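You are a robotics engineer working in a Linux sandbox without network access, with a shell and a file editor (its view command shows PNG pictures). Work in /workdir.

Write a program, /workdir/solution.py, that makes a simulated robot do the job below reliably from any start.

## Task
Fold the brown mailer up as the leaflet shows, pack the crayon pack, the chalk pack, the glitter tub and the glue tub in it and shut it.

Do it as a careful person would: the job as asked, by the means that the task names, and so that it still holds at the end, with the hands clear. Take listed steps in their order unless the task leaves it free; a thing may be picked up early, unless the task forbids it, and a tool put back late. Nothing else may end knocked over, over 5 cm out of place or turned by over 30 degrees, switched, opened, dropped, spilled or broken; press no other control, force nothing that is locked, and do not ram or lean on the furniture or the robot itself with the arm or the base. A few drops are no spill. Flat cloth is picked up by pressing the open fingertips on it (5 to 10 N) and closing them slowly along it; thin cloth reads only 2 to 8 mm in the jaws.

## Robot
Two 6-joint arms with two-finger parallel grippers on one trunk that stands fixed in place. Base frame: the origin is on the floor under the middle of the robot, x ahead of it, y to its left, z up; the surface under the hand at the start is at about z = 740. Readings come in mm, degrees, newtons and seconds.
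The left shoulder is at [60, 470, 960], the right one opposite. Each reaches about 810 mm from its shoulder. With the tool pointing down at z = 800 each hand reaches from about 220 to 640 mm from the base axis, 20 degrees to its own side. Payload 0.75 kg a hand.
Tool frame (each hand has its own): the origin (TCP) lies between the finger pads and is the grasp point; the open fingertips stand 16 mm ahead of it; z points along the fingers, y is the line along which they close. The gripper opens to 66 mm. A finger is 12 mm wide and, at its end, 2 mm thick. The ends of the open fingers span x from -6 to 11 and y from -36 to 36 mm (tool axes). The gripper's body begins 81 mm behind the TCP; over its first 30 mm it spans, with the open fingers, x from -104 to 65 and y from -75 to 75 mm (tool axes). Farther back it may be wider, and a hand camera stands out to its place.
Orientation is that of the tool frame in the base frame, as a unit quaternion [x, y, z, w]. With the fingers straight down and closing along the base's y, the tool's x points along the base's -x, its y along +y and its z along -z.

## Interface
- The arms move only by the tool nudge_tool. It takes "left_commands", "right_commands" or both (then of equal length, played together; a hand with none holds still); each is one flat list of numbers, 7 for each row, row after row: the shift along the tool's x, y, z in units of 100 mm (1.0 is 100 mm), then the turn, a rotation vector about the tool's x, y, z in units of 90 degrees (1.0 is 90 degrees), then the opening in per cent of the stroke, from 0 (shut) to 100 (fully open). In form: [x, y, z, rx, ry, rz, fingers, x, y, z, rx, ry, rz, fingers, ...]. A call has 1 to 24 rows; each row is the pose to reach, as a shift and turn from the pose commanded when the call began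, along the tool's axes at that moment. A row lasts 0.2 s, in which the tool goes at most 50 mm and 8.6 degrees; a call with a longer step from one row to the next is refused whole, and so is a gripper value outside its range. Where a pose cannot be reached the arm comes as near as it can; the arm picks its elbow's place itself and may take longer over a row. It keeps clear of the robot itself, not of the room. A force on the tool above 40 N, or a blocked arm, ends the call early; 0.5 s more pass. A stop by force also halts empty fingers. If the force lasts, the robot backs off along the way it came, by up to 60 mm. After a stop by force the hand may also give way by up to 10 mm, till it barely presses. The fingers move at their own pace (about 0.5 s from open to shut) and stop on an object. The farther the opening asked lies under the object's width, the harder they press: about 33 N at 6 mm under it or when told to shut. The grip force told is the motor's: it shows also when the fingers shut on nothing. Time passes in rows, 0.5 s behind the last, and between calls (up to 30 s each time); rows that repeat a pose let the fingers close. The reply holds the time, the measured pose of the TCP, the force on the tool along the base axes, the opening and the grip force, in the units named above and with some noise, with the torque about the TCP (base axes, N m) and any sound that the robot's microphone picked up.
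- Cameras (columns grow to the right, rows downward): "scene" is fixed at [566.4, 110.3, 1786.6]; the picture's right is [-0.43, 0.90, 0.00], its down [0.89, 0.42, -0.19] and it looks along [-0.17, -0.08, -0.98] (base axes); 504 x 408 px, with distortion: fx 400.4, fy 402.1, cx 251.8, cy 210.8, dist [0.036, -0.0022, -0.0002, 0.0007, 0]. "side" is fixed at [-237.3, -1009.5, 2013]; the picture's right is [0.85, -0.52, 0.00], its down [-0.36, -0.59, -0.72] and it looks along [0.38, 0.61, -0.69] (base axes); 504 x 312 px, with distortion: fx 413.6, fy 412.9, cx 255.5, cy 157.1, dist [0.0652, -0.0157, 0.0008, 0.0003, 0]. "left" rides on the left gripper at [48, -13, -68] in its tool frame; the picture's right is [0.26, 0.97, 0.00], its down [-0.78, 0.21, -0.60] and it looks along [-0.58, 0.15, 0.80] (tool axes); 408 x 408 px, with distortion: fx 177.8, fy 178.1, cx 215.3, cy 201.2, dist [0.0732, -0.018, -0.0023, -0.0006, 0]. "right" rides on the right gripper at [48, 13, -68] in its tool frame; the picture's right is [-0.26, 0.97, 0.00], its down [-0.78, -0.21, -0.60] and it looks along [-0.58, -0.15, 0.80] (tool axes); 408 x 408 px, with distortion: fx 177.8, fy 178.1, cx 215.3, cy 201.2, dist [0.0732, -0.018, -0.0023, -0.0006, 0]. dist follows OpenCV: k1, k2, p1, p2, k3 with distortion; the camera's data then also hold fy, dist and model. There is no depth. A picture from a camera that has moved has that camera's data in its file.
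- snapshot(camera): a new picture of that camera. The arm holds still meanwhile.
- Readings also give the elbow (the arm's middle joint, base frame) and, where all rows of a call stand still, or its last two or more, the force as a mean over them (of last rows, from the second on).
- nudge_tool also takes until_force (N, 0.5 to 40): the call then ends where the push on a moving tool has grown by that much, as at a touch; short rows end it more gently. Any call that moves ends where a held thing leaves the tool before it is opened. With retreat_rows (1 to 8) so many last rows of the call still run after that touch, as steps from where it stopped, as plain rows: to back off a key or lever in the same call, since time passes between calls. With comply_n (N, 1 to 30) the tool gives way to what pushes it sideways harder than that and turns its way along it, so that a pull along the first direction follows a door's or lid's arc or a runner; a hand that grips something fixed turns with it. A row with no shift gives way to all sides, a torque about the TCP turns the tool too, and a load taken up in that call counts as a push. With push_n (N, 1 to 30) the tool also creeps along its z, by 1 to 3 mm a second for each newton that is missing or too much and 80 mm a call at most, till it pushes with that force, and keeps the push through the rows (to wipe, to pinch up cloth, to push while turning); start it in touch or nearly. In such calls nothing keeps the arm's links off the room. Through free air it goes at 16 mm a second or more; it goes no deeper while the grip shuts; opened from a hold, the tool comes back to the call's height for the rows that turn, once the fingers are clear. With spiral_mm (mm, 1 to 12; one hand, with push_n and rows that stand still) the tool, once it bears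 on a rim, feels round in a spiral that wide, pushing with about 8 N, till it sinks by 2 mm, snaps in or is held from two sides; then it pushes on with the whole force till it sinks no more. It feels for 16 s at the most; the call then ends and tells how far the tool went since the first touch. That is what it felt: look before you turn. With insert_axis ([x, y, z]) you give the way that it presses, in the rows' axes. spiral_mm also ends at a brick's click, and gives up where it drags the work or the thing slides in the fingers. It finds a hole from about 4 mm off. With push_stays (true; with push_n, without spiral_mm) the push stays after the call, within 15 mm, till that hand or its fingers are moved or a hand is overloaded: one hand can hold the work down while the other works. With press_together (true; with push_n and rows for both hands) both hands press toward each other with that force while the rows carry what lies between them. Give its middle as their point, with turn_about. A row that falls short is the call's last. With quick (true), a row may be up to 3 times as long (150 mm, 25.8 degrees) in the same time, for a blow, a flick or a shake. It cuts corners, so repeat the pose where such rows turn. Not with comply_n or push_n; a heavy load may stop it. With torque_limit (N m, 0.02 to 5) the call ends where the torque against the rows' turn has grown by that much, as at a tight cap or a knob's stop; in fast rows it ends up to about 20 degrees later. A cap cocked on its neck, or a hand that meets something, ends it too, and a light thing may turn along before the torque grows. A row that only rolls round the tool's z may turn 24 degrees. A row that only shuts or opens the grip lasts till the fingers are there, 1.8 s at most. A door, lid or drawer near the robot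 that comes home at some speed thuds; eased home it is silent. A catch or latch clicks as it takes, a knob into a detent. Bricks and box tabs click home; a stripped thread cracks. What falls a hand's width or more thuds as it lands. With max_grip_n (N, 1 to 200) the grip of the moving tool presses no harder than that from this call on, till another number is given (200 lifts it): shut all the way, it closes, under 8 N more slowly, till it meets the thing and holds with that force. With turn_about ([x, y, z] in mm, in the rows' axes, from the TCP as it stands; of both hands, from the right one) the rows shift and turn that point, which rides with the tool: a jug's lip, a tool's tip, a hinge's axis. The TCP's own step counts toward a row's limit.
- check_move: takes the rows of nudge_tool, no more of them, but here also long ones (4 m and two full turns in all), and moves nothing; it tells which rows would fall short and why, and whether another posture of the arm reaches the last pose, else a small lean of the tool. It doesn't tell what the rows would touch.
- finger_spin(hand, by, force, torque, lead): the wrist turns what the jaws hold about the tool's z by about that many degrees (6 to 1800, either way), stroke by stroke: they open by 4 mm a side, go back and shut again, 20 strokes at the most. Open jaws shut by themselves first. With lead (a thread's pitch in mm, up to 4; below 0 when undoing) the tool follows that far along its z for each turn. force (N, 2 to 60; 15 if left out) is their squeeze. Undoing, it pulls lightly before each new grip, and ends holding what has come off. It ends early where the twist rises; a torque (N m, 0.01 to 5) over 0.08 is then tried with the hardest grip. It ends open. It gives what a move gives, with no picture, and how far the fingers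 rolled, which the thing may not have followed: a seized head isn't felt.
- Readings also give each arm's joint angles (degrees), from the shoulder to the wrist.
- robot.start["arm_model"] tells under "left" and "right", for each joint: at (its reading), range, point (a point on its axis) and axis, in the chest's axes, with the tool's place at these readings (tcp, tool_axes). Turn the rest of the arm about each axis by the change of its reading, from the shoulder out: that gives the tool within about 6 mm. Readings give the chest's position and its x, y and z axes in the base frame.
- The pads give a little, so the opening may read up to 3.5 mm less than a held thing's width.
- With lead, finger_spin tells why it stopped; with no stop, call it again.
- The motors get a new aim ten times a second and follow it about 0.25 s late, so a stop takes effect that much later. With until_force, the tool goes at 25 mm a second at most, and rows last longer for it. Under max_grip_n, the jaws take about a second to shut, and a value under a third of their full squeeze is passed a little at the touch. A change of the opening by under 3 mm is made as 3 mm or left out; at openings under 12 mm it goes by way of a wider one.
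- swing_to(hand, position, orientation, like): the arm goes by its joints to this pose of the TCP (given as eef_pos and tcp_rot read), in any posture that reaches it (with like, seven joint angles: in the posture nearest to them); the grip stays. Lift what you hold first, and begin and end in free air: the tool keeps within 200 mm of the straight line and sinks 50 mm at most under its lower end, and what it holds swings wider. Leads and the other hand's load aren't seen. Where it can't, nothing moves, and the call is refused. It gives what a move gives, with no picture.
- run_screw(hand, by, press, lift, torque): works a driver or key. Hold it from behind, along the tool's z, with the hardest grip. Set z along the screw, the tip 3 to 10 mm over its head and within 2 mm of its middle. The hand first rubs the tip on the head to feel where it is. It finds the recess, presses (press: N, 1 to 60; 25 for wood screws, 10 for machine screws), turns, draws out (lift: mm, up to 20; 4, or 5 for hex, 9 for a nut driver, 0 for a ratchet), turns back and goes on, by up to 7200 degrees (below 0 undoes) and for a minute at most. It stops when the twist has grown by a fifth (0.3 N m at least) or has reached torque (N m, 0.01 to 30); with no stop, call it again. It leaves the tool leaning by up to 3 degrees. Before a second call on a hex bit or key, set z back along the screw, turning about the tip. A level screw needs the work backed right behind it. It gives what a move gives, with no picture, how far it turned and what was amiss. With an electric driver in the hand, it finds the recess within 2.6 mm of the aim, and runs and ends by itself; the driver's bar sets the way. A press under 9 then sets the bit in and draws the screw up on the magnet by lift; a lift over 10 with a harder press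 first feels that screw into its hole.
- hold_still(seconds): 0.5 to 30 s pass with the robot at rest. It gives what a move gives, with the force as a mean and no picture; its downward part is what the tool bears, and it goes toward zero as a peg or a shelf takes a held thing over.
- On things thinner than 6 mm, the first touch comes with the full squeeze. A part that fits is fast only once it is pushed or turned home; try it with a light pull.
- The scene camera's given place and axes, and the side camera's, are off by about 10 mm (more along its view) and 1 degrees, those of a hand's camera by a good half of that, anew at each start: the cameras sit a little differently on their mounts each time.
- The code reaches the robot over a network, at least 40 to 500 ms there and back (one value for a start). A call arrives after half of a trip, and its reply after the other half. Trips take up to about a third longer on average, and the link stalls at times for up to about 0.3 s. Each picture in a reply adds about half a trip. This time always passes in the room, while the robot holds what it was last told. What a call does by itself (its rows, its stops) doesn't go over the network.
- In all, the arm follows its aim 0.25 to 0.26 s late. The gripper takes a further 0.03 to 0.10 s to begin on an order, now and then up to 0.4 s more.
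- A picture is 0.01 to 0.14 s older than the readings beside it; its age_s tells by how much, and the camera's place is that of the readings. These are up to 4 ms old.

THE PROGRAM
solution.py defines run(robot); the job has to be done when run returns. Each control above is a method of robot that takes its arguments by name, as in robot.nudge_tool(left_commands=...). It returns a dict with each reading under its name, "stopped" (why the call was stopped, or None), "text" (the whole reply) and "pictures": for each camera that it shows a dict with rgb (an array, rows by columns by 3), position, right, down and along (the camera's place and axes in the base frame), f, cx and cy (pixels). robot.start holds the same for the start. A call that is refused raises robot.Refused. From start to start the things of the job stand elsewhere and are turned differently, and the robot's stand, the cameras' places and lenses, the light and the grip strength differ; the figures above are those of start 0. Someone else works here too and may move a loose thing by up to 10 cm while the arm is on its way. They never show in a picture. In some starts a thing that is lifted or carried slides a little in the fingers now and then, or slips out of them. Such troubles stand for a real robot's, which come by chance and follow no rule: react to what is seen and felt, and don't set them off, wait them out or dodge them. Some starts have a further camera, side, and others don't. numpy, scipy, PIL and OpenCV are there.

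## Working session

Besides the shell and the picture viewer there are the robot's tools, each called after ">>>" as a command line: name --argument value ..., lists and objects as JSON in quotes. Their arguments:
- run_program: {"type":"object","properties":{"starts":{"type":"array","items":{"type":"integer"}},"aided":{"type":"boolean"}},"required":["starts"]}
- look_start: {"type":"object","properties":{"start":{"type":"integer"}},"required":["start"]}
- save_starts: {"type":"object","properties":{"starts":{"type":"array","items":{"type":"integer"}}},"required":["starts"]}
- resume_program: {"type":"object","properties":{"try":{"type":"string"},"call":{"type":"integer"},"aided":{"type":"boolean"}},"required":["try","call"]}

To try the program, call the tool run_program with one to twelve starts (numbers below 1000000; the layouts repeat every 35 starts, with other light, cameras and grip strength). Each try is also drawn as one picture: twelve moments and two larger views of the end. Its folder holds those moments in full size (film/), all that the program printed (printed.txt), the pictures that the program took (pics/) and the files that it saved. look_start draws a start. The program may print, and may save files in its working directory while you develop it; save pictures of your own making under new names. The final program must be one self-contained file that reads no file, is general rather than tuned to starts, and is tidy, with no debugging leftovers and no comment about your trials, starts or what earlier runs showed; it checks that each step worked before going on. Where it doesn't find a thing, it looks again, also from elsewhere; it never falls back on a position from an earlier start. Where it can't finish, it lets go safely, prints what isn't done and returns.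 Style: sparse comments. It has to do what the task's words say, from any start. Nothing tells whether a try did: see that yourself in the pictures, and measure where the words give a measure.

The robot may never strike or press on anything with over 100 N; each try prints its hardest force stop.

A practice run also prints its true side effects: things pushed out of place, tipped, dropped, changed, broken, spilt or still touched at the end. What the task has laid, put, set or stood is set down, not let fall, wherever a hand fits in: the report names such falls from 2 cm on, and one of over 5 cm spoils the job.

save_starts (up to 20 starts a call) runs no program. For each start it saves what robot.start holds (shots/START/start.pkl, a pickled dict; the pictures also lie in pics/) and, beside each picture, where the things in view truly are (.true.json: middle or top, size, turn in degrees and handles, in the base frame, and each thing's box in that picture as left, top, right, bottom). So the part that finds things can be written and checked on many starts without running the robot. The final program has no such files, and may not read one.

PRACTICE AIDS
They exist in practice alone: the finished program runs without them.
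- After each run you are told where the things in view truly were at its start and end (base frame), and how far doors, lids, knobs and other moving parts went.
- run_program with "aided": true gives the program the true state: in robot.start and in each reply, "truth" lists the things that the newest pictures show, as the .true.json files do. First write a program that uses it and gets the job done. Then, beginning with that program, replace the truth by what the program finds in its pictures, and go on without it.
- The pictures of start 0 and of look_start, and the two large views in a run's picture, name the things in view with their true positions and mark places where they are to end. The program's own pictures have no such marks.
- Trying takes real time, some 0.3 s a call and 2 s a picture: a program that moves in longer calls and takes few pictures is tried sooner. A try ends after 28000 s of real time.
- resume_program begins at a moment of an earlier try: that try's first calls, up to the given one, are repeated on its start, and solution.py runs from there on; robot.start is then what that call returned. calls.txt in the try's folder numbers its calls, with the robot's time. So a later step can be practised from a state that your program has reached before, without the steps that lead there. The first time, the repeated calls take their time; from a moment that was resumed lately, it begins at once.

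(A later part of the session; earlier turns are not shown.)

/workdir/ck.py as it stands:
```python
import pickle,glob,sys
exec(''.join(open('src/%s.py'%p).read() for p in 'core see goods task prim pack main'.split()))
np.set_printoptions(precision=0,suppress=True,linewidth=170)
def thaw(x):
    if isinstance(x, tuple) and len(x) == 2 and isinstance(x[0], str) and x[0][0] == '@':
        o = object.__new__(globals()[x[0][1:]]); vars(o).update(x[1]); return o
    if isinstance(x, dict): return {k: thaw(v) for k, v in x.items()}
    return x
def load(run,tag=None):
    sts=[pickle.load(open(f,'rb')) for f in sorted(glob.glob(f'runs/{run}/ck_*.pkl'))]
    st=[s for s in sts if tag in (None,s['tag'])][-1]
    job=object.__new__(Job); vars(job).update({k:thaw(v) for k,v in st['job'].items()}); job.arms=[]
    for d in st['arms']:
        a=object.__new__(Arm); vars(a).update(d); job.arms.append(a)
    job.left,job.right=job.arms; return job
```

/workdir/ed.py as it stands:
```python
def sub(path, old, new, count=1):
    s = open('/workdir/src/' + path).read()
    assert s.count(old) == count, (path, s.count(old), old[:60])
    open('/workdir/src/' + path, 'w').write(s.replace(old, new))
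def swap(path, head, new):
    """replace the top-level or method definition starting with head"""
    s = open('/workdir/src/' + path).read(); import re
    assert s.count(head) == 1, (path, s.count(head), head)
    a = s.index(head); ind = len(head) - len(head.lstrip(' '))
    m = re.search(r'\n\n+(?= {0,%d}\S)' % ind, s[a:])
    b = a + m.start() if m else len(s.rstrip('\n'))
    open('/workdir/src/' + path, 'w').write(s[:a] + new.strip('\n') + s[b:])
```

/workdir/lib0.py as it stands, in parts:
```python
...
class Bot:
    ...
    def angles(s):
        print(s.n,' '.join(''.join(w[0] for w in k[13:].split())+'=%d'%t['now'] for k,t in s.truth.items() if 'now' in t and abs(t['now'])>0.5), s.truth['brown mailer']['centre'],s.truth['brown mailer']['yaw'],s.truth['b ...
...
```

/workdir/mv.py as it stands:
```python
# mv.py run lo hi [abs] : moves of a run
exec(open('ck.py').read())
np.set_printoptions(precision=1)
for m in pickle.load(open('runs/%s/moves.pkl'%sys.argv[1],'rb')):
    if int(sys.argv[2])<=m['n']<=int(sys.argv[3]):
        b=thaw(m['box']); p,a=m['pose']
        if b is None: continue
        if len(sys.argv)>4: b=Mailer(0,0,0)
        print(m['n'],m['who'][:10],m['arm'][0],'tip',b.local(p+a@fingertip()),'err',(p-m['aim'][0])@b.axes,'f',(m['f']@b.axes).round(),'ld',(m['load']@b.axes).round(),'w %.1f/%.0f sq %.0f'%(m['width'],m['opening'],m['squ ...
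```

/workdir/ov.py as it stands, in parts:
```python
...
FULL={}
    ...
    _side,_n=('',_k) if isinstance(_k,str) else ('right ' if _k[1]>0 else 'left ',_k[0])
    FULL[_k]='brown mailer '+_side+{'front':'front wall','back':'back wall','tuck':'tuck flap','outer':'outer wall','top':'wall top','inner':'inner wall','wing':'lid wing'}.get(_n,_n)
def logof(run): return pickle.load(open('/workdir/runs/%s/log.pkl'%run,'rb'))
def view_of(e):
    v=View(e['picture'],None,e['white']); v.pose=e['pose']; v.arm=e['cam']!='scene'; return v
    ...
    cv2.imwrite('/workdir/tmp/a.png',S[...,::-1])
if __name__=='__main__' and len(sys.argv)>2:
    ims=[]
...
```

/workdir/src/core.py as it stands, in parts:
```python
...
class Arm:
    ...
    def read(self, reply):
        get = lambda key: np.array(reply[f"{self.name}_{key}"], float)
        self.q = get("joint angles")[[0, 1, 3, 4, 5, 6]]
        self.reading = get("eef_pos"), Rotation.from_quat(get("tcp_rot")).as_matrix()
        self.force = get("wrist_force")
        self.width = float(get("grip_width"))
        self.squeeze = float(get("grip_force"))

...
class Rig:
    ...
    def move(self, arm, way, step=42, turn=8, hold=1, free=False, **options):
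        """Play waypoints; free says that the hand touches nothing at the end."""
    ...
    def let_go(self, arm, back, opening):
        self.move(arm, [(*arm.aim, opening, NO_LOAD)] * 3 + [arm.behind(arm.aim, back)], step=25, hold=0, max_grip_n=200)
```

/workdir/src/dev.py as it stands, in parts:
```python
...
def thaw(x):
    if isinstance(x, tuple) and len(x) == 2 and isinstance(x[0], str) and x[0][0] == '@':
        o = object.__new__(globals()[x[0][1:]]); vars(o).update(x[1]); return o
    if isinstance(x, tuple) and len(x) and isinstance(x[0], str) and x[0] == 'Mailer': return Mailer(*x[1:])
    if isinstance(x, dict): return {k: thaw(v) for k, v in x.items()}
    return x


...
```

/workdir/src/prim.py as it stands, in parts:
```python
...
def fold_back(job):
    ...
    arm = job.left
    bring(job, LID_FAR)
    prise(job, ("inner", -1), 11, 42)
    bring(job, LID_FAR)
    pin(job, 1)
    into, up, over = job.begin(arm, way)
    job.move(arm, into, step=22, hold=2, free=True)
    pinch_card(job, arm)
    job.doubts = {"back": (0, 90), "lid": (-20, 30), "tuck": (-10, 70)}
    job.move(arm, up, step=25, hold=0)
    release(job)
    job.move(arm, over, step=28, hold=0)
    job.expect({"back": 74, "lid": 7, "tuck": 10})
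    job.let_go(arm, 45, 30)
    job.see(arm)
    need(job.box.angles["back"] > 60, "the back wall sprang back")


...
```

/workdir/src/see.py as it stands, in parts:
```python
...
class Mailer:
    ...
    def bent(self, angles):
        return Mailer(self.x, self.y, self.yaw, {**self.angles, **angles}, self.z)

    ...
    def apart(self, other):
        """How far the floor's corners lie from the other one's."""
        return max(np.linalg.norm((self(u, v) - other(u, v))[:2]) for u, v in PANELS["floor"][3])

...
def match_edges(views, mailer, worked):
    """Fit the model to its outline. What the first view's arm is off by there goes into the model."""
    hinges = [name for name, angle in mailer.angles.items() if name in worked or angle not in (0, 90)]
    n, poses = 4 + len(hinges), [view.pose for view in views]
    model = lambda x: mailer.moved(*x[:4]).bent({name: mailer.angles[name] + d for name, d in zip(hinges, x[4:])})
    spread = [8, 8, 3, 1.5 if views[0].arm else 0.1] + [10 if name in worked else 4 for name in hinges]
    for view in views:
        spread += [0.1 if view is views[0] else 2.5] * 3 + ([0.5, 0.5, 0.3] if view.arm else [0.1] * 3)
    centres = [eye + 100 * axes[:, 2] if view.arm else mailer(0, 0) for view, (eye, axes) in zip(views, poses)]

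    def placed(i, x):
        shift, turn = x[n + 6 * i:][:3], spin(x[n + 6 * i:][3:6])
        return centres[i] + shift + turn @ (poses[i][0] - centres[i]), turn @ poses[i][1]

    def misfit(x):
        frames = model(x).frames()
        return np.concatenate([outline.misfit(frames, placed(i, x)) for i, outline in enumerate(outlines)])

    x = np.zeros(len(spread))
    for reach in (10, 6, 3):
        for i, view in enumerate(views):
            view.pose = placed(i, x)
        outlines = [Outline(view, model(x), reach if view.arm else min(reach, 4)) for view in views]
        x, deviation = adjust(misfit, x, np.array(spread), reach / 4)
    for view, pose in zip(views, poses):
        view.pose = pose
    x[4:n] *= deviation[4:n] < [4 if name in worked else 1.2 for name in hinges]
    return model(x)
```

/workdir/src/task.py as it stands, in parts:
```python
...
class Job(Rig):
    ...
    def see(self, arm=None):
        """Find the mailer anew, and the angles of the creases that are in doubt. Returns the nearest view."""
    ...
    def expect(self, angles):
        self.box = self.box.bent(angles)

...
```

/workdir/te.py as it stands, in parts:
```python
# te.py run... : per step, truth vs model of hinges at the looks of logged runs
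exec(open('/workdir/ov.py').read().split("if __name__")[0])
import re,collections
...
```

```bash
cd /workdir; cat > tmp/e.py <<'E'
exec(open('ed.py').read())
sub('see.py','''    hinges = [name for name, angle in mailer.angles.items() if name in worked or angle not in (0, 90)]
''','''    edge_on = ("lid", "tuck") if abs(mailer.angles["lid"]) < 15 else ()
    hinges = [name for name, angle in mailer.angles.items() if name in worked or angle not in (0, 90) and name not in edge_on]
''')
sub('prim.py','''    job.doubts = {"back": (0, 90), "lid": (-20, 30), "tuck": (-10, 70)}
    job.move(arm, up''','''    job.doubts = {"back": (0, 90), "lid": (-20, 30), "tuck": (-10, 70)}
    job.move(arm, up''')
sub('prim.py','''    job.expect({"back": 74, "lid": 7, "tuck": 10})
    job.let_go(arm, 45, 30)
''','''    job.expect({"back": 74, "lid": 6, "tuck": 10})
    job.doubts = {"back": (0, 90)}
    job.let_go(arm, 45, 30)
''')
E
python3 tmp/e.py; cat > tr.py <<'E'
# tr.py run... : replay logged looks with the present see()
exec(open('/workdir/ov.py').read().split("if __name__")[0])
def replay(L,i,box=None,worked=None):
    e=L[i]; views=[view_of(f) for f in ([L[i-1],e] if e.get('paired') else [e])]
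    job=object.__new__(Job); job.box=box or thaw(e['box']); job.doubts=dict(e['worked'] if worked is None else worked); job.goods={}
    it=iter(views); job.view=lambda arm=None: next(it)
    job.see(bool(e.get('paired')) or None); return job.box,views
if __name__=='__main__':
  for run in sys.argv[1:]:
    L=logof(run); out=[]; lid=6,10
    for i,e in enumerate(L):
        if 'fit' not in e or e['box'] is None: continue
        b=thaw(e['box'])
        if b.angles['back']>40 and b.angles['lid']>-12 and b.angles['tuck']<50 and b.angles['wing',-1]<20:
            T=lambda k:e['truth'].get(FULL[k],{}).get('now')
            back=b.angles['back'] if b.angles['back']>75 or b.angles['back']>60 else 64
            m,v=replay(L,i,b.bent({'lid':lid[0],'tuck':lid[1],'back':back}),{k:r for k,r in e['worked'].items() if k not in('lid','tuck')}); lid=m.angles['lid'],m.angles['tuck']
            c=e['truth'].get('brown mailer'); old=thaw(e['fit'])
            out.append('%d:%.0f/%s,%.0f%s'%(e['n'],m.angles['back'],'%.0f'%T('back') if T('back') else '',lid[0],'!%.0f'%m.apart(old) if m.apart(old)>2.5 else ''))
    print(run,*out)
E
time (echo 094_start14 094_start33 094_start8 094_start17 094_start3 094_start26 | xargs -P2 -n1 python3 tr.py)
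```

```text
094_start14 164:75/74,6 168:75/74,6 176:71/69,6 178:68/69,6 181:69/69,6 189:69/,6 197:69/,6 201:69/,6 208:69/,6!6 215:64/,6 234:64/63,6!3 236:64/63,6 242:64/64,6 246:68/64,6 252:64/64,6 261:78/,6 280:88/88,6 286:88/88,6 289:88/88,6 295:88/,6 302:89/,6 312:90/88,6 320:90/,6 338:90/90,6 341:90/90,6 349:90/90,6 354:90/90,6 360:90/,6!3
094_start33 174:74/73,6 178:74/73,6 186:66/66,6 189:66/66,6 195:66/,6 206:63/,6 211:66/,6 217:66/,6 225:63/63,6 231:65/64,6 234:65/64,6 243:65/,6 261:65/,6 268:65/64,6 278:85/,6 303:88/88,6 306:88/88,6 313:87/,6!5 322:88/,6 334:90/88,6!3 340:90/88,6 344:90/88,6 350:90/88,6 354:90/88,6 360:90/,6 368:89/89,6 376:89/88,6 386:90/90,6 394:89/90,6 398:89/90,6 404:89/,6
094_start17 165:75/74,6 169:75/74,6 177:65/65,6 180:65/65,6 185:65/,6 195:65/,6 199:65/,6 206:65/,6 214:62/62,6 220:63/64,6 223:63/64,6 230:64/,6 247:64/,6 254:64/64,6 264:85/,6 281:89/,6 296:90/88,6
094_start8 165:73/73,6!3 169:73/73,6 177:72/71,6 180:72/71,6 185:73/,6 196:73/,6 200:72/,6 207:72/,6 214:67/,6 229:67/,6 236:65/65,9 238:65/65,9 248:83/,9!11 250:85/,2 272:90/,2 273:89/,2 276:90/88,2 283:90/,2 291:88/,2 299:90/88,2 307:90/,2 309:90/,2 319:90/88,2 327:90/89,2 331:90/89,2 339:90/,2
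094_start3 150:74/73,6!4 154:74/73,6 162:72/70,6 165:71/70,6 173:72/,6 181:71/,6 185:72/,6 192:72/,6 199:65/,6 216:66/,6 223:65/64,6 232:81/,6 251:89/,6 261:90/88,6 269:90/88,6 279:90/90,6 287:90/90,6 291:90/90,6 296:90/,6!3
094_start26 145:75/75,6 149:75/75,6 157:73/72,6 160:73/72,6 167:73/,6 176:73/,6 180:73/,6 187:74/,6 194:67/,6 212:67/66,6 218:67/66,6 222:67/66,6 228:67/66,6 237:82/,6 254:88/,6 265:90/88,6 273:90/88,6 283:90/90,6 291:90/90,6 295:90/90,6 302:90/,6
real	0m23.109s
user	0m43.379s
sys	0m1.095s
```

```bash
cd /workdir; for r in $(ls runs | grep -E "^09[14]"); do echo $r $(grep -E "heard|CKPT (rolling|pressing|the . wing|shutting)" runs/$r/log.txt | sed -E 's/.*TXT ([0-9]+) heard: /\1:/; s/CKPT (.).*(right|left|lid).*/[\1\2]/; s/, /+/g'); done; for s in 3 8 20 5 12 14 1 17 26 33; do python3 mv.py 094_start$s 0 999 | grep press_side | grep -B1 -E "tip \[ *[-0-9.]+ +[-0-9.]+ +(9[0-9]|10[0-9])\.[0-9]*\].*f \[.*-[0-9]+\.\] ld" | grep -oE "tip \[ *[-0-9.]+ +[-0-9.]+ +[4-8][0-9]\.[0-9 ]*\]" | tr '\n' ' '; echo; done; cat runs/094_start3/printed.txt | head -30
```

```text
091_start12 [rright]
091_start20 [rright]
091_start27 [rright] 272:click+click [rleft] 371:click+click
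091_start3 [rright]
091_start5 [rright]
091_start8 [rright]
094_start1 258:click+click [rright] [pright] 354:click+click [rleft] [pleft]
094_start12 259:click+click [rright] [pright] 358:click+click [rleft] [pleft]
094_start14 273:click+click [rright] [pright] 402:click+click [rleft] [pleft] [slid]
094_start17 275:click+click [rright] [pright] 368:thud 461:click+click [rleft] [pleft] [slid]
094_start20 244:click+click [rright] [pright] 337:click+click [rleft] [pleft] [slid]
094_start26 249:click+click [rright] [pright] 347:click+click [rleft] [pleft] [slid]
094_start3 246:click+click [rright] [pright] 339:click+click [rleft] [pleft] [slid]
094_start33 293:click+click [rright] [pright] 455:click+click [rleft] [pleft]
094_start5 248:click+click [rright] [pright] 345:click+click [rleft] [pleft] [slid]
094_start8 262:click+click [rright] [pright] 382:click+click [rleft] [pleft]
tip [ 96.8 -29.8  66.5] tip [-96.9 -29.   66.8] 
tip [ 96.5 -31.2  67.6] tip [-96.4 -29.1  66.1] 
tip [ 96.1 -31.3  69.3] tip [-93.9 -30.1  67.3] 
tip [ 95.7 -29.7  65.3] tip [-95.8 -27.7  67.6] 
tip [ 97.2 -30.7  66. ] tip [-96.3 -29.7  67.4] 
tip [ 95.9 -31.9  70.2] tip [-95.1 -28.1  67.9] 
tip [-95.8 -28.7  67.8] 
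tip [ 95.3 -32.3  68.5] tip [-95.6 -28.4  67. ] 
tip [ 95.8 -29.4  65.5] tip [-97.  -30.2  65.7] 
tip [ 96.8 -30.6  64.9] tip [-96.1 -29.7  66.6] 
all done
```

```bash
cd /workdir && ls && wc -l src/*.py && cat exp.py && cat mk.sh && cat src/prim.py
```

```text
ck.py
dq.py
dry.py
ed.py
exp.py
geo.py
lay.py
lay2.py
lib0.py
mk.sh
mont.py
mv.py
old
ov.py
pics
rect.py
runs
shots
solution.py
src
start0
t.py
t1.py
t2.py
te.py
tg.py
tmp
tr.py
ts.py
view.py
  352 src/core.py
  176 src/dev.py
   69 src/goods.py
   78 src/main.py
  213 src/pack.py
  567 src/prim.py
  468 src/see.py
  145 src/task.py
 2068 total
TRIES, LAST, ORACLE = 3, None, True
#!/bin/bash
# mk.sh [exp.py] : dev build;  mk.sh final : tidy build
cd /workdir; P="src/core.py src/see.py src/goods.py src/task.py src/prim.py $(ls src/pack.py 2>/dev/null) src/main.py"
if [ "$1" = final ]; then cat $P > solution.py; else cat $P src/dev.py ${1:-exp.py} > solution.py; fi
python3 -c "import ast;ast.parse(open('/workdir/solution.py').read())"


# ---------------------------------------------------------------- moving and holding the mailer

ASKEW, LID_FAR, RIGHT_OUT, LEFT_OUT = (295, 299, -17), (328, 240, -88), (385, 215, 85), (390, 200, -88)
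FLIPS = 1, -1


class Section:
    """The upright plane across a crease. Angles rise from the table outside the crease and go on over it."""

    def __init__(self, box, u, v, out, flip=-1, lean=0):
        self.origin, self.out, self.flip, self.lean = box(u, v, HALF_THICK), box.axes @ [*out, 0], flip, lean

    def way(self, angle):
        return self.out * cos(angle) + UP * sin(angle)

    def at(self, *links):
        return self.origin + sum(length * self.way(angle) for length, angle in zip(links[::2], links[1::2]))

    def push(self, down, inward=0):
        return -down * UP - inward * self.out

    def hand(self, point, angle, width=0, finger=0, load=NO_LOAD):
        """The hand pointing back along an angle, with its inner (+1) or outer (-1) fingertip at a point."""
        axes = tool_axes(-self.way(angle), self.way(angle + 90) * self.flip) @ spin([0, self.lean, 0])
        point = point + 4 * sin(abs(self.lean)) * self.way(angle)
        return (*put(fingertip(finger * self.flip, width), point, axes), width, load)


def need(condition, problem):
    if not condition:
        raise Failed(problem)


def camera_down(along, closing):
    axes = tool_axes(along, closing)
    return axes if axes[2, 0] < 0 else axes @ spin([0, 0, 180])


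def pinch_card(job, arm):
    job.grip(arm, 0)
    need(arm.width > 1, "the fingers missed the card")


def carry(job, station):
    """Slide the flat blank toward a station, as far as the arm gets, with two fingertips set in its slots."""
    arm = job.left

    def at(m, w, side, lean, down=0, ahead=0):
        axes = camera_down(-UP * cos(lean) - m.u * sin(lean), m.v)
        return (*put(np.array([8.0, 0, 16.5]), m(95 * side + ahead * np.sign(lean), 0, w), axes), None, -down * UP)

    def reachable(m, hold):
        x, y, yaw = station
        places, wide = [m], y - min(60, 2 * abs(yaw - m.yaw))
        for goal in ((x, wide, m.yaw), (x, wide, yaw), station):
            places += job.places_to(*goal, places[-1])
        return list(takewhile(lambda each: arm.room([at(each, w, *hold) for w in (0, 60)]) > 2, places))

    holds = lambda: 35 < arm.width < 41
    for ahead in (0, -2, 2, 0):
        hold = max(product((1, -1), (-20, 20)), key=lambda hold: len(reachable(job.box, hold)))
        job.begin(arm, lambda m: [[(*at(m, 60, *hold)[:2], OPEN)]])
        job.arrive(arm, [at(job.box, 8, *hold, 0, ahead - 1)])
        job.move(arm, [at(job.box, 0.5, *hold, 4, ahead - 1), at(job.box, 0.3, *hold, 4, ahead + 2.5)], step=3, hold=0)
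        job.grip(arm, 20, rows=8, force=12)
        places = reachable(job.box, hold) if holds() else []
        if places:
            job.move(arm, [at(m, 1, *hold, 2) for m in places], step=20, turn=6, hold=2)
            job.box = places[-1]
        lost = places and not holds()
        job.grip(arm, 46, rows=2)
        job.move(arm, [(arm.aim[0] + 60 * UP, arm.aim[1], None, NO_LOAD)])
        if lost:
            job.park(arm)
            job.box = match_blank(job.view(), np.arange(-200, 90, 4), (350, 200), 400)[0].bent(job.box.angles)
        if places:
            return
    raise Failed("the fingertips did not enter the slots")


def haul(job, station, lift):
    """Move the mailer by what the left hand holds of it."""
    arm, places = job.left, job.places_to(*station)
    p, axes = job.box.local(arm.aim[0]), job.box.axes.T @ arm.aim[1]
    way = [(m(*p) + lift * UP, m.axes @ axes, None, NO_LOAD) for m in [job.box] + places]
    job.move(arm, way + [(places[-1](*p), way[-1][1])], step=25, turn=7, hold=2)
    job.box = places[-1]


def take_front(job, u, angle, places=(), *choices):
    """Take the front wall by its faces and stand it at an angle."""
    def way(m, flip, lean):
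        s, *onward = (Section(each, u, -61.5, (0, -1), flip, lean) for each in [m, *places])
        held = [each.hand(each.at(36, angle), angle + 1) for each in [s, *onward]]
        return [s.hand(s.at(r, m.angles["front"]), 85, 50) for r in (95, 38)], held[:1], held[1:]

    into, held, _ = job.begin(job.left, way, *choices)
    job.move(job.left, into, step=22, free=True)
    job.move(job.left, held, step=4, hold=3, max_grip_n=200)
    need(job.left.width > 1, "the fingers missed the front wall")


def bring(job, station):
    """Make sure that the mailer stands at a station."""
    there = lambda: job.box.apart(job.kept_clear(Mailer(*station, job.box.angles))) < 22
    for _ in range(5):
        if there():
            return
        release(job)
        if job.box.angles["front"] < 55:
            carry(job, station)
        else:
            take_front(job, 0, 88, job.places_to(*station), FLIPS, (0, 15, -15, 30, -30))
            haul(job, station, 2)
            job.let_go(job.left, 60, 44)
        job.see(job.left)
    need(there(), "the mailer could not be moved into reach")


def lift_off(job):
    (p, axes), job.held = job.right.aim, None
    job.move(job.right, [(p, axes, None, NO_LOAD), (p + 15 * UP, axes), backed((p + 15 * UP, axes), 110)], step=30, hold=0)


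def release(job):
    if job.held:
        lift_off(job)
        job.aside(job.right)


def bear_on(job, way, force, *choices):
    """The right hand comes in by a way and presses down at its end."""
    into, down = job.begin(job.right, way, *choices)
    job.held = "touch"
    job.arrive(job.right, into[1:], 1.5)
    job.move(job.right, down + [(*down[-1][:2], None, -force * UP)], step=3)


def pin(job, side):
    """Hold a flat side flap down."""
    def way(m, lean):
        axes = camera_down(-UP * cos(lean) - side * m.u * sin(lean), m.v)
        at = lambda w: (*put(np.array([9.3, 0, 16]), m(side * 150, -6, w), axes), 60)
        return [backed(at(30), 25), at(9)], [at(2)]

    if job.held != "pin":
        release(job)
        bear_on(job, way, 14, (42, 46))
        job.held = "pin"


def prop(job):
    """Hold the left flap down with one finger while the other stands the back wall up by its flat ear."""
    def at(m, wall, w):
        along = -UP * cos(43) + m.u * sin(43)
        axes = rot(along, 16) @ camera_down(along, m.v)
        rear, depth = np.sign(axes[:, 1] @ m.v), np.arange(75)
        p = put(np.array([9.3, -rear * OPEN / 2, 16]), m(-137, 0, w), axes)[0]
        u, v, h = m.local(p + np.column_stack([-0.7 - 0.365 * depth, rear * (OPEN / 2 + 0.1 * depth), 16 - depth]) @ axes.T).T
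        return p - m.v * (v - 63 - h / np.tan(np.radians(wall)))[(h < 60) & (abs(u) < 155)].min(), axes, OPEN

    def way(m):
        behind = at(m, m.angles["back"] - 9, 9)
        return [backed(behind, 80), behind, at(m, 91, 8)], [at(m, 91, 2)]

    if job.held != "prop":
        take_front(job, 20, 92, (), (-1,), (0,))
        job.move(job.left, [(*job.left.aim, 0, -8 * UP)], hold=0)
        # As the front wall stands up, its ear lays a loose outer wall flat.
        loose = job.box.angles["outer", 1] < 70
        job.expect({"front": 92, **({("outer", 1): 0.1} if loose else {})})
        if job.held:
            job.let_go(job.right, 80, job.right.opening)
        bear_on(job, way, 18)
        job.held = "prop"
        job.let_go(job.left, 60, 44)
        job.expect({"back": 87, **({"front": 80, ("outer", 1): 11} if loose else {"front": 90})})


def saddle(job):
    """Lay the open fingers across the front right corner: one on the front wall's edge, one on the side wall."""
    def way(m, slope, swivel):
        c, s = cos(45 + swivel), sin(45 + swivel)
        axes = camera_down((m.v * s - m.u * c) * cos(slope) - UP * sin(slope), m.u * s + m.v * c)
        at = lambda w: (*put(np.array([12.3, 0, 1]), m(101 - 34 * s, -61.5 + 34 * c, w), axes), OPEN)
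        return [at(105), at(70)], [at(64)]

    if job.held != "saddle":
        release(job)
        job.aside(job.left)
        bear_on(job, way, 16, (21, 27), (0, -10, 10))
        job.held = "saddle"


# ---------------------------------------------------------------- flaps that lie on the table

def flap_section(m, name, offset=0):
    _, (u, v), out, outline = PANELS[name]
    s = Section(m, u + offset * abs(out[1]), v + offset * abs(out[0]), out, 1 if name == "front" else -1)
    return s, np.max((np.array(outline) - (u, v)) @ out)


def prise(job, name, grip, tilt, offset=0):
    """Press one fingertip down beyond a flap's crease, pinch its edge with the other and tilt the hand."""
    arm = job.left
    notch, gap = (11, 5) if name == "front" else (0, 2.5)
    inside = OPEN - gap + notch - flap_section(job.box, name)[1]

    def hand(m, d, w, tilt, width, down=0, inward=0):
        s = flap_section(m, name, offset)[0]
        return s.hand(s.at(-d, 0, w, 90), 88.1 + tilt, width, 1, s.push(down, inward))

    for attempt in range(4):
        if job.box.angles[name] >= 10:
            return
        job.begin(arm, lambda m: [[hand(m, inside, 70, 0, OPEN)]])
        if job.box.angles[name] >= 10:
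            return
        m, force, job.doubts = job.box, min(28, 16 + grip + attempt), {name: (0, 35)}
        s = flap_section(m, name, offset)[0]
        job.arrive(arm, [hand(m, inside, 7, 0, OPEN)])
        job.move(arm, [hand(m, inside, 1.5, 0, OPEN), hand(m, inside, 1.5, 0, OPEN, 14, 2)], step=3, hold=2)
        down, narrow = 14 + force - arm.force[2], OPEN - gap - 10 - tilt / 8
        job.move(arm, [hand(m, inside, 1.5, 0, OPEN, down, 0.09 * force)], hold=0)
        job.grip(arm, narrow, rows=6, force=grip + attempt)
        width, pivot = arm.width, (s.origin - arm.tip(s.flip)) @ s.out
        way = [hand(m, pivot, 1.5, t, width, down, 0.2 * force) for t in np.linspace(0, tilt, 8)]
        job.move(arm, [(p, axes, narrow, load) for p, axes, _, load in way], step=20, hold=0)
        width = min(OPEN, arm.width + 7)
        eased = hand(m, pivot, 1.5, tilt - 8, width)
        job.move(arm, [hand(m, pivot, 1.5, tilt - 8, width, down / 2), eased, backed(eased, 25), hand(m, pivot - 10, 75, 10, width)],
                 step=14, turn=7, max_grip_n=200)
        job.expect({name: 14})
        job.see(arm)
    need(job.box.angles[name] >= 10, "a flap could not be prised up")


def take_flap(job, name, offset=0):
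    """Slide a finger under a raised flap and take it by its faces, at 40 degrees. Returns how far from the crease."""
    arm, angle = job.left, job.box.angles[name]
    length = flap_section(job.box, name)[1]
    depth = min(length * sin(angle) - 3.5, 17)
    r = length - 1.4 * depth - 2

    def way(m):
        s = flap_section(m, name, offset)[0]
        low = lambda d, w: s.hand(s.at(length * cos(angle) - d, 0, w, 90), 44, 30, -1)
        if angle > 30:
            at = lambda r: s.hand(s.at(r, angle), max(angle, 44), 36)
            return [at(length + 45), at(length + 12)], [at(r)], [s.hand(s.at(r, 40), 44)]
        return ([backed(low(-14, 12), 35), low(-14, 12)], [low(-6, 0.5), low(depth, 0.5)],
                [s.hand(s.at(r, angle + 8), 44, 12), s.hand(s.at(r, 40), 44)])

    near, under, close = job.begin(arm, way)
    job.arrive(arm, near[1:])
    job.move(arm, under, step=6)
    job.move(arm, close, step=3, hold=3, max_grip_n=200)
    need(arm.width > 1, "the fingers missed a flap")
    return r


def swing(s, r, start, end, force):
    """Turn a held flap round its crease, pressing down so that the mailer stays on the table."""
    angles = np.linspace(start, end, int(abs(end - start) / 7) + 2)
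    return [s.hand(s.at(r, a), a + 3, 0, 0, s.push(down, 0.28 * down))
            for a, down in zip(angles, force * np.interp(angles, (40, 65, 90), (0.2, 0.35, 1)))]


def fold_front(job):
    arm = job.left
    bring(job, ASKEW)
    prise(job, "front", 10, 40)
    bring(job, ASKEW)
    r = take_flap(job, "front", 45)
    s, job.doubts = flap_section(job.box, "front", 45)[0], {"front": (10, 90)}
    job.move(arm, swing(s, r, 42, 78, 7) + swing(s, r, 75, 42, 0), hold=0)
    job.move(arm, [s.hand(s.at(d, 40), 44, width) for d, width in ((r, 18), (r, 18), (25, 18), (25, 0))], step=6, hold=3)
    again = swing(s, 25, 140, 140, 7) + swing(s, 25, 133, 100, 3) + swing(s, 25, 107, 140, 7)
    job.move(arm, swing(s, 25, 42, 140, 7) + 5 * again + again[-1:] * 3 + swing(s, 25, 133, 84, 0), hold=0)
    job.let_go(arm, 80, 36)
    job.expect({"front": 80})
    job.see(arm)
    need(job.box.angles["front"] > 70, "the front wall sprang back")


def lift_tuck(job):
    arm = job.left
    bring(job, ASKEW)
    prise(job, "tuck", 14, 46)
    r, job.doubts = take_flap(job, "tuck"), {"tuck": (10, 90)}
    job.move(arm, swing(flap_section(job.box, "tuck")[0], r, 42, 80, 3))
    job.expect({"tuck": 80})
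    haul(job, LID_FAR, 5)
    s = flap_section(job.box, "tuck")[0]
    job.move(arm, swing(s, r, 84, 125, 5) + swing(s, r, 118, 80, 0), hold=0)
    job.let_go(arm, 60, 40)
    job.expect({"tuck": 62})
    job.see(arm)
    need(job.box.angles["tuck"] > 50, "the tuck flap sprang back")


def fold_back(job):
    """Raise the back wall by the tuck flap, with the lid as a lever, and work its crease."""
    def way(m):
        s, back = Section(m, 0, 61.5, (0, 1)), m.angles["back"]
        hand = lambda a, h, force=0: s.hand(s.at(183, a, 36, h, -1.5 * bool(force), 90), h + 3, 0, 0, s.push(force))
        lid = back + m.angles["lid"]
        tuck = max(84, lid + m.angles["tuck"])
        into = [s.hand(s.at(63.1, back, 119.7, lid, r, tuck), tuck + 3, 56) for r in (80, 36)]
        up = [hand(a, np.interp(a, (0, 60, 98), (80, 84, 96))) for a in range(int(lid) + 7, 92, 7)] + [hand(98, 96, 8)]
        over = [hand(a, np.interp(a, (98, 152), (96, 138)), np.interp(a, (98, 120, 150), (8, 5, 3))) for a in range(104, 153, 6)]
        over += (over[-1:] + over[-2:1:-1] + over[3:]) * 4 + over[-1:] * 3
        return into, up, over + [hand(a, np.interp(a, (80, 152), (90, 138))) for a in range(144, 79, -8)]

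    arm = job.left
    bring(job, LID_FAR)
    prise(job, ("inner", -1), 11, 42)
    bring(job, LID_FAR)
    pin(job, 1)
    into, up, over = job.begin(arm, way)
    job.move(arm, into, step=22, hold=2, free=True)
    pinch_card(job, arm)
    job.doubts = {"back": (0, 90), "lid": (-20, 30), "tuck": (-10, 70)}
    job.move(arm, up, step=25, hold=0)
    release(job)
    job.move(arm, over, step=28, hold=0)
    job.expect({"back": 74, "lid": 6, "tuck": 10})
    job.doubts = {"back": (0, 90)}
    job.let_go(arm, 45, 30)
    job.see(arm)
    need(job.box.angles["back"] > 60, "the back wall sprang back")


# ---------------------------------------------------------------- flaps that stand free

def crease(m, name):
    """A flap's crease: a point on it, the flap's way out at an angle, and the way along the crease."""
    parent, (u, v), (du, dv), _ = PANELS[name]
    axes = m.frames()[0][NAMES.index(parent)]
    return m.point(parent, u, v), lambda a: axes @ [du * cos(a), dv * cos(a), sin(a)], axes @ [abs(dv), abs(du), 0]


def push_ear(job, name):
    """Reach behind an ear on the right side with shut fingers and push it round its crease."""
    def way(m, flip, swivel):
        s = Section(m, 103.3, 0, (cos(swivel), sin(swivel)), flip)
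        origin, out, axis = crease(m, name)
        origin = origin + axis * (86.5 if name[0] == "back ear" else -86.5)
        hand = lambda a, off=6.5, force=0: s.hand(origin + 38 * out(a) - off * out(a + 90), np.interp(a, (0, 60), (38, 42)),
                                                  0, 0, force * out(a + 90))
        now = max(0, m.angles[name] - 10)
        fold = [hand(a, force=1.5) for a in np.linspace(now, 140, 12)]
        return ([backed(hand(now, 26), 50), hand(now, 26)],
                fold + fold[-1:] * 3 + [hand(a) for a in np.linspace(125, 72, 4)] + [backed(hand(72), 60)])

    into, fold = job.begin(job.left, way, FLIPS, (0, 10, -10, 20, -20, 30, -30))
    job.move(job.left, into[1:] + fold, step=16, hold=0)
    job.expect({name: 70})


def swivel(job, name, along, tilts, r, most):
    """Take a flap by its faces, turn it round its crease and bring it back to where it will rest."""
    rest = 0.6 * (most - 15)

    def way(m, tilt, flip):
        origin, out, axis = crease(m, name)

        def hand(a, width=0):
            axes = tool_axes(-out(a) * cos(tilt) - axis * sin(tilt), out(a + 90) * flip)
            return (*put(fingertip(), origin + along * axis + r * out(a), axes), width)
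        now = m.angles[name]
        return ([backed(hand(now, 56), 60), hand(now, 56)],
                [hand(a) for a in np.linspace(now, most, 12)] + [hand(most)] * 2 + [hand(a) for a in np.linspace(most, rest + 6, 6)])

    into, fold = job.begin(job.left, way, tilts, FLIPS, shape={name: 90})
    job.move(job.left, into[1:], step=20, free=True)
    pinch_card(job, job.left)
    job.doubts = {name: (0, 90)}
    job.move(job.left, fold, step=30, hold=0)
    job.expect({name: rest})
    job.let_go(job.left, 60, 30)


def squeeze(job, name, along, tilts, r, lead=0):
    """Push a flap round its crease with one open finger, then squeeze it against the panel that it hangs on."""
    def way(m, tilt, flip, turn):
        origin, out, axis = crease(m, name)
        now, wide = m.angles[name], min(OPEN, r + 23)
        axes = tool_axes(-out(turn) * cos(tilt) - axis * sin(tilt), out(turn + 90) * flip)

        def hand(a, width, off=2, ahead=0):
            point = origin + along * axis + r * out(a) - off * out(a + 90) + ahead * out(90)
            return (*put(fingertip(flip, width), point, axes), width)
        snug = lambda a: r * sin(a) - 2 * cos(a) + 1.5
        fold = [hand(a, wide, np.interp(a - now, (0, 30), (12, 2)), lead * np.interp(a, (now + 8, now + 22, 110, 120), (0, 1, 1, 0.5)))
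                for a in np.linspace(now, 120, 9)]
        close = [hand(a, snug(a) + np.interp(a, (120, 150), (20, 0))) for a in np.linspace(130, 168, 5)]
        leave = [hand(a, min(wide, snug(a) + 2 + (168 - a) / 3)) for a in np.linspace(153, 75, 5)]
        return ([backed(hand(now, wide, 30), 45), hand(now, wide, 30)] + fold,
                close + [(*close[-1][:2], 0)], leave + [backed(leave[-1], 60)])

    arm = job.left
    fold, close, leave = job.begin(arm, way, tilts, FLIPS, (0, 10, -10), shape={name: 90})
    job.move(arm, fold[1:], step=12, hold=0, max_grip_n=10)
    job.move(arm, close, step=16, hold=5)
    width = arm.width
    job.move(arm, leave, step=16, hold=0, max_grip_n=200)
    need(4 < width < 12, "a flap slipped out of the squeeze")
    job.expect({name: 95})


def fold_wing(job, side, most, tilts):
    name = "wing", side
    if job.box.angles[name] < 45:
        swivel(job, name, 170, tilts, 32, most)
    squeeze(job, name, 178, (0, 15, 30), 30, 6)


def lean_lid(job):
    """Push the lid back till it stays out of the way."""
    def way(m, flip, lean):
        s, now = Section(m, -35, 61.5, (0, 1), flip, lean), m.angles["lid"]
        hand = lambda a, off=4: s.hand(s.at(63, 90, 70, 90 + a, off, 180 + a), np.interp(a, (-72, 10), (100, 150)))
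        return [hand(now, 25)], [hand(a) for a in (*np.linspace(now, -72, 9), -72, -72, *np.linspace(-72, -20, 5))]

    push, job.doubts = job.begin(job.left, way, FLIPS, (0, 20, -20), shape={"lid": -80})[1], {"lid": (-45, 10)}
    job.move(job.left, push, step=20, hold=0)
    job.expect({"lid": -28})


# ---------------------------------------------------------------- the rolled side walls

def raise_side(job, side, offset):
    """From a hold on the inner wall: on to the narrow strip beyond it, round the strip's crease and up with the outer wall."""
    arm = job.left
    prise(job, ("inner", side), 11, 42, -10)
    r = take_flap(job, ("inner", side), offset)
    s = Section(job.box, side * 103.3, offset, (side, 0))
    deep = lambda d: s.hand(s.at(66.4, 22, d, 44), 47, 13)
    turn = lambda a, b: s.hand(s.at(63, a, 3.4, a + b), a + b + 8)
    job.arrive(arm, [s.hand(s.at(69.8, a, r, 44), 47) for a in (0, 8, 15, 22)] + [deep(r + 3), deep(r + 3), deep(0)], step=8)
    job.grip(arm, 0, rows=4)
    job.move(arm, [turn(a, b) for a, b in zip(np.linspace(22, 14, 10), np.linspace(20, 88, 10))]
             + [turn(a, np.interp(a, (14, 85), (88, 45))) for a in np.linspace(14, 85, 11)]
             + [turn(a, 42) for a in np.linspace(77, 45, 5)], step=14, hold=0)
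    job.expect({("outer", side): 46, ("top", side): 41, ("inner", side): 13})
    job.let_go(arm, 75, 30)


def rock_way(m, side, v):
    """Pinch the double wall and rock the hand, which draws the tabs down into their slots."""
    s = Section(m, 99.5 * side, v, (side, 0))
    at = lambda a, opening, down=0: (*s.hand(s.at(24, 90), a, 9)[:2], opening, s.push(down))
    return [at(85, 12)] * 2 + [at(85, 0)] * 6 + [at(92, 0, 6)] * 3 + [at(98, 0, 6)] * 3


def roll_way(m, side, clamp):
    """The fingers across the side wall's corner: one holds the outer wall up, the other turns the inner wall down."""
    s = Section(m, 103.3 * side, -43 if clamp > 3 else -30, (side, 0))
    low = lambda outer: s.at(46, outer, 2, outer - 90)

    def push(outer, tilt, width, force, swung=0):
        p, axes, *rest = s.hand(low(outer), tilt, width, -1, s.push(force / 6, force))
        turn = rot(UP, -25 * side * swung) @ rot(s.way(tilt), 70 * side * swung)
        return (low(outer) + turn @ (p - low(outer)), turn @ axes, *rest)

    def astride(inner):
        deeper = np.interp(inner, (115, 142), (0, 1))
        tip = s.at(63, 90, 6.8, np.interp(inner, (50, 120), (130, 178)), 22 + 33 * deeper, 90 + inner, 1.5, inner)
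        across = tip - low(89)
        tilt = np.degrees(np.arctan2(-across @ s.out, across[2])) * (1 - deeper) + 97 * deeper
        width = min(OPEN, (low(90) - tip) @ s.out / sin(tilt))
        load = s.push(np.interp(inner, (115, 145, 160, 168), (1, 5, 4, 0)), np.interp(inner, (110, 140), (clamp, 1)))
        return s.hand(tip + 16 * deeper * side * np.cross(UP, s.out), tilt, width, 1, load)

    rise = [s.hand(s.at(out, 0, w, 90), 42, 0, -1) for out, w in ((120, 45), (78, 9), (50, 9))]
    rise += [push(a, np.interp(a, (40, 78), (42, 24)), 0, max(0, a - 40) / 24) for a in (30, 42, 54, 66, 78)]
    rise += [push(78, 24, width, 1.6) for width in (20, 40, 64)]
    if clamp > 3:
        # The free finger stands the front wall up; the outer wall, pressed on its edge, then keeps it there.
        turns = np.linspace(0, 1, 9)
        rise += [push(84, 24 + 18 * t, 64, 1.8, t) for t in turns] + [push(86, 42, w, 1.8, 1) for w in (52, 42, 34, 27, 27, 27)]
        rise += [push(89, 42, w, clamp, 1) for w in (26, 26, *range(26, 67, 4))]
        rise += [push(89, 23 + 19 * t * t, OPEN, clamp, t) for t in turns[::-1]]
    else:
        rise += [push(88, 30, 64, clamp)]
    down = [astride(b) for b in (*range(60, 111, 10), *range(115, 151, 5), 156, 162, 162, 168, 168, 168, 173, 173, 173, 177.5)]
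    return rise, down[:7], down[7:] + [(*down[-1][:2], 0)] * 4, rock_way(m, side, -27 if clamp > 3 else -14)


def roll_side(job, side, clamp):
    arm, clicks, hinges = job.left, job.clicks, [(name, side) for name in ("outer", "top", "inner", "front ear", "back ear")]
    *parts, rock = job.begin(arm, lambda m: roll_way(m, side, clamp))
    job.doubts = dict(zip(hinges, ((0, 90), (30, 90), (0, 90))))
    for part in parts:
        job.move(arm, part, step=6, hold=2, max_grip_n=200)
    for _ in range(3):
        if job.clicks < clicks + 2 and 5 < arm.width < 20:
            job.grip(arm, max(12, arm.width + 2), rows=2)
            job.move(arm, rock, step=6, turn=3, hold=2)
    job.let_go(arm, 80, 36)
    job.expect(dict(zip(hinges, (50, 48, 57, 78, 78))))
    need(job.clicks > clicks, "a side wall did not click home")
    job.expect(dict(zip(hinges, (90, 80, 100, 90, 90)), front=88, back=88))
    job.doubts = {}


def press_side(job, side):
    def way(m, flip, lean):
        axes = tool_axes(m.v * sin(lean) - UP * cos(lean), m.v * flip)
        at = lambda w, force=0: (*put(fingertip(), m(97 * side, -30, w), axes), 0, -force * UP)
        return [at(105), at(72)], [at(66)] + [at(66, 18)] * 4 + [at(66)], [at(105)]

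    arm = job.left
    above, down, away = job.begin(arm, way, FLIPS, (0, 8, 16, 24))
    job.arrive(arm, above[1:])
    job.move(arm, down, step=3, hold=0)
    job.move(arm, away, hold=0)
    job.expect({("top", side): 90, ("inner", side): 90, "front": 90, "back": 90})


# ---------------------------------------------------------------- the lid

def shut_way(m, flip, lean):
    """The lid's front corner between the fingertips: they bend the tuck flap in and lead it past the front wall."""
    s = Section(m, -8, 61.5, (0, 1), flip, lean)
    hand = lambda a, r, h, width, off=1.5: s.hand(s.at(63.1, 90, r, 90 + a, off, a), h, width, -1)

    def astride(a, tuck, off=1.5):
        h = max(a + tuck / 2 - 4, np.interp(a, (-25, 10), (78, 72)))
        width = min(70 * cos(tuck / 2) + 3, np.interp(a, (0, 25), (38, OPEN)))
        r = 119.7 - width * sin(90 + a - h) + (1.5 + (width * cos(90 + a - h) - 1.5) * cos(tuck)) / sin(tuck)
        return hand(a, min(r, 112), h, width, off)

    now = m.angles["lid"]
    rest, bend = 100 if now < 15 else m.angles["tuck"] + 8, np.clip(now, 25, 55)
    down = [astride(a, rest) for a in np.linspace(now, bend, 7)] + [astride(bend, tuck) for tuck in np.linspace(rest, 138, 8)]
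    down += [astride(a, np.interp(a, (64, 72), (138, 118))) for a in (*np.linspace(bend, 64, 8), 68, 72)]
    home = (73, 88, 110, 38), (74, 90, 90, 38), (76, 92, 72, 38), (80, 92, 76, 14), (85, 92, 82, 14), (90, 92, 89, 14)
    off = np.interp(now, (0, 25), (12, 1.5))
    return [backed(astride(now, rest, off), 60)], down, [hand(*row) for row in home]


def shut(job):
    arm = job.left
    if job.box.angles["lid"] < 10:
        bring(job, LEFT_OUT)
    release(job)
    if job.box.angles["lid"] < 72:
        above, down, home = job.begin(arm, shut_way, FLIPS, (0, 15, -15, 30, -30), shape={"lid": 90, "tuck": 90})
        job.arrive(arm, above, 1.5)
        job.doubts = {"lid": (-30, 90), "tuck": (55, 90)}
        job.move(arm, [backed(above[0], -50)] + down + home, step=8)
    else:
        at = lambda m, w: (*put(fingertip(), m(0, -35, w), tool_axes(-UP, m.v)), 14)
        job.move(arm, job.begin(arm, lambda m: [[at(m, 125)], [at(m, 66)]])[1], step=8)
    job.move(arm, [(*arm.aim, None, -10 * UP)] * 4 + [(*arm.aim, None, NO_LOAD)])
    job.move(arm, [(arm.aim[0] + 70 * UP, arm.aim[1])], step=15)
    job.expect({"lid": 90, "tuck": 90})
    job.go(arm, (job.box(-175, -20, 110), tool_axes(-UP, job.box.v), OPEN))
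    job.doubts = {"lid": (20, 90)}
    job.see(arm)
    if job.box.angles["lid"] < 72:
        job.expect({"tuck": 70})
    need(job.box.angles["lid"] > 84, "the lid sprang open")
```

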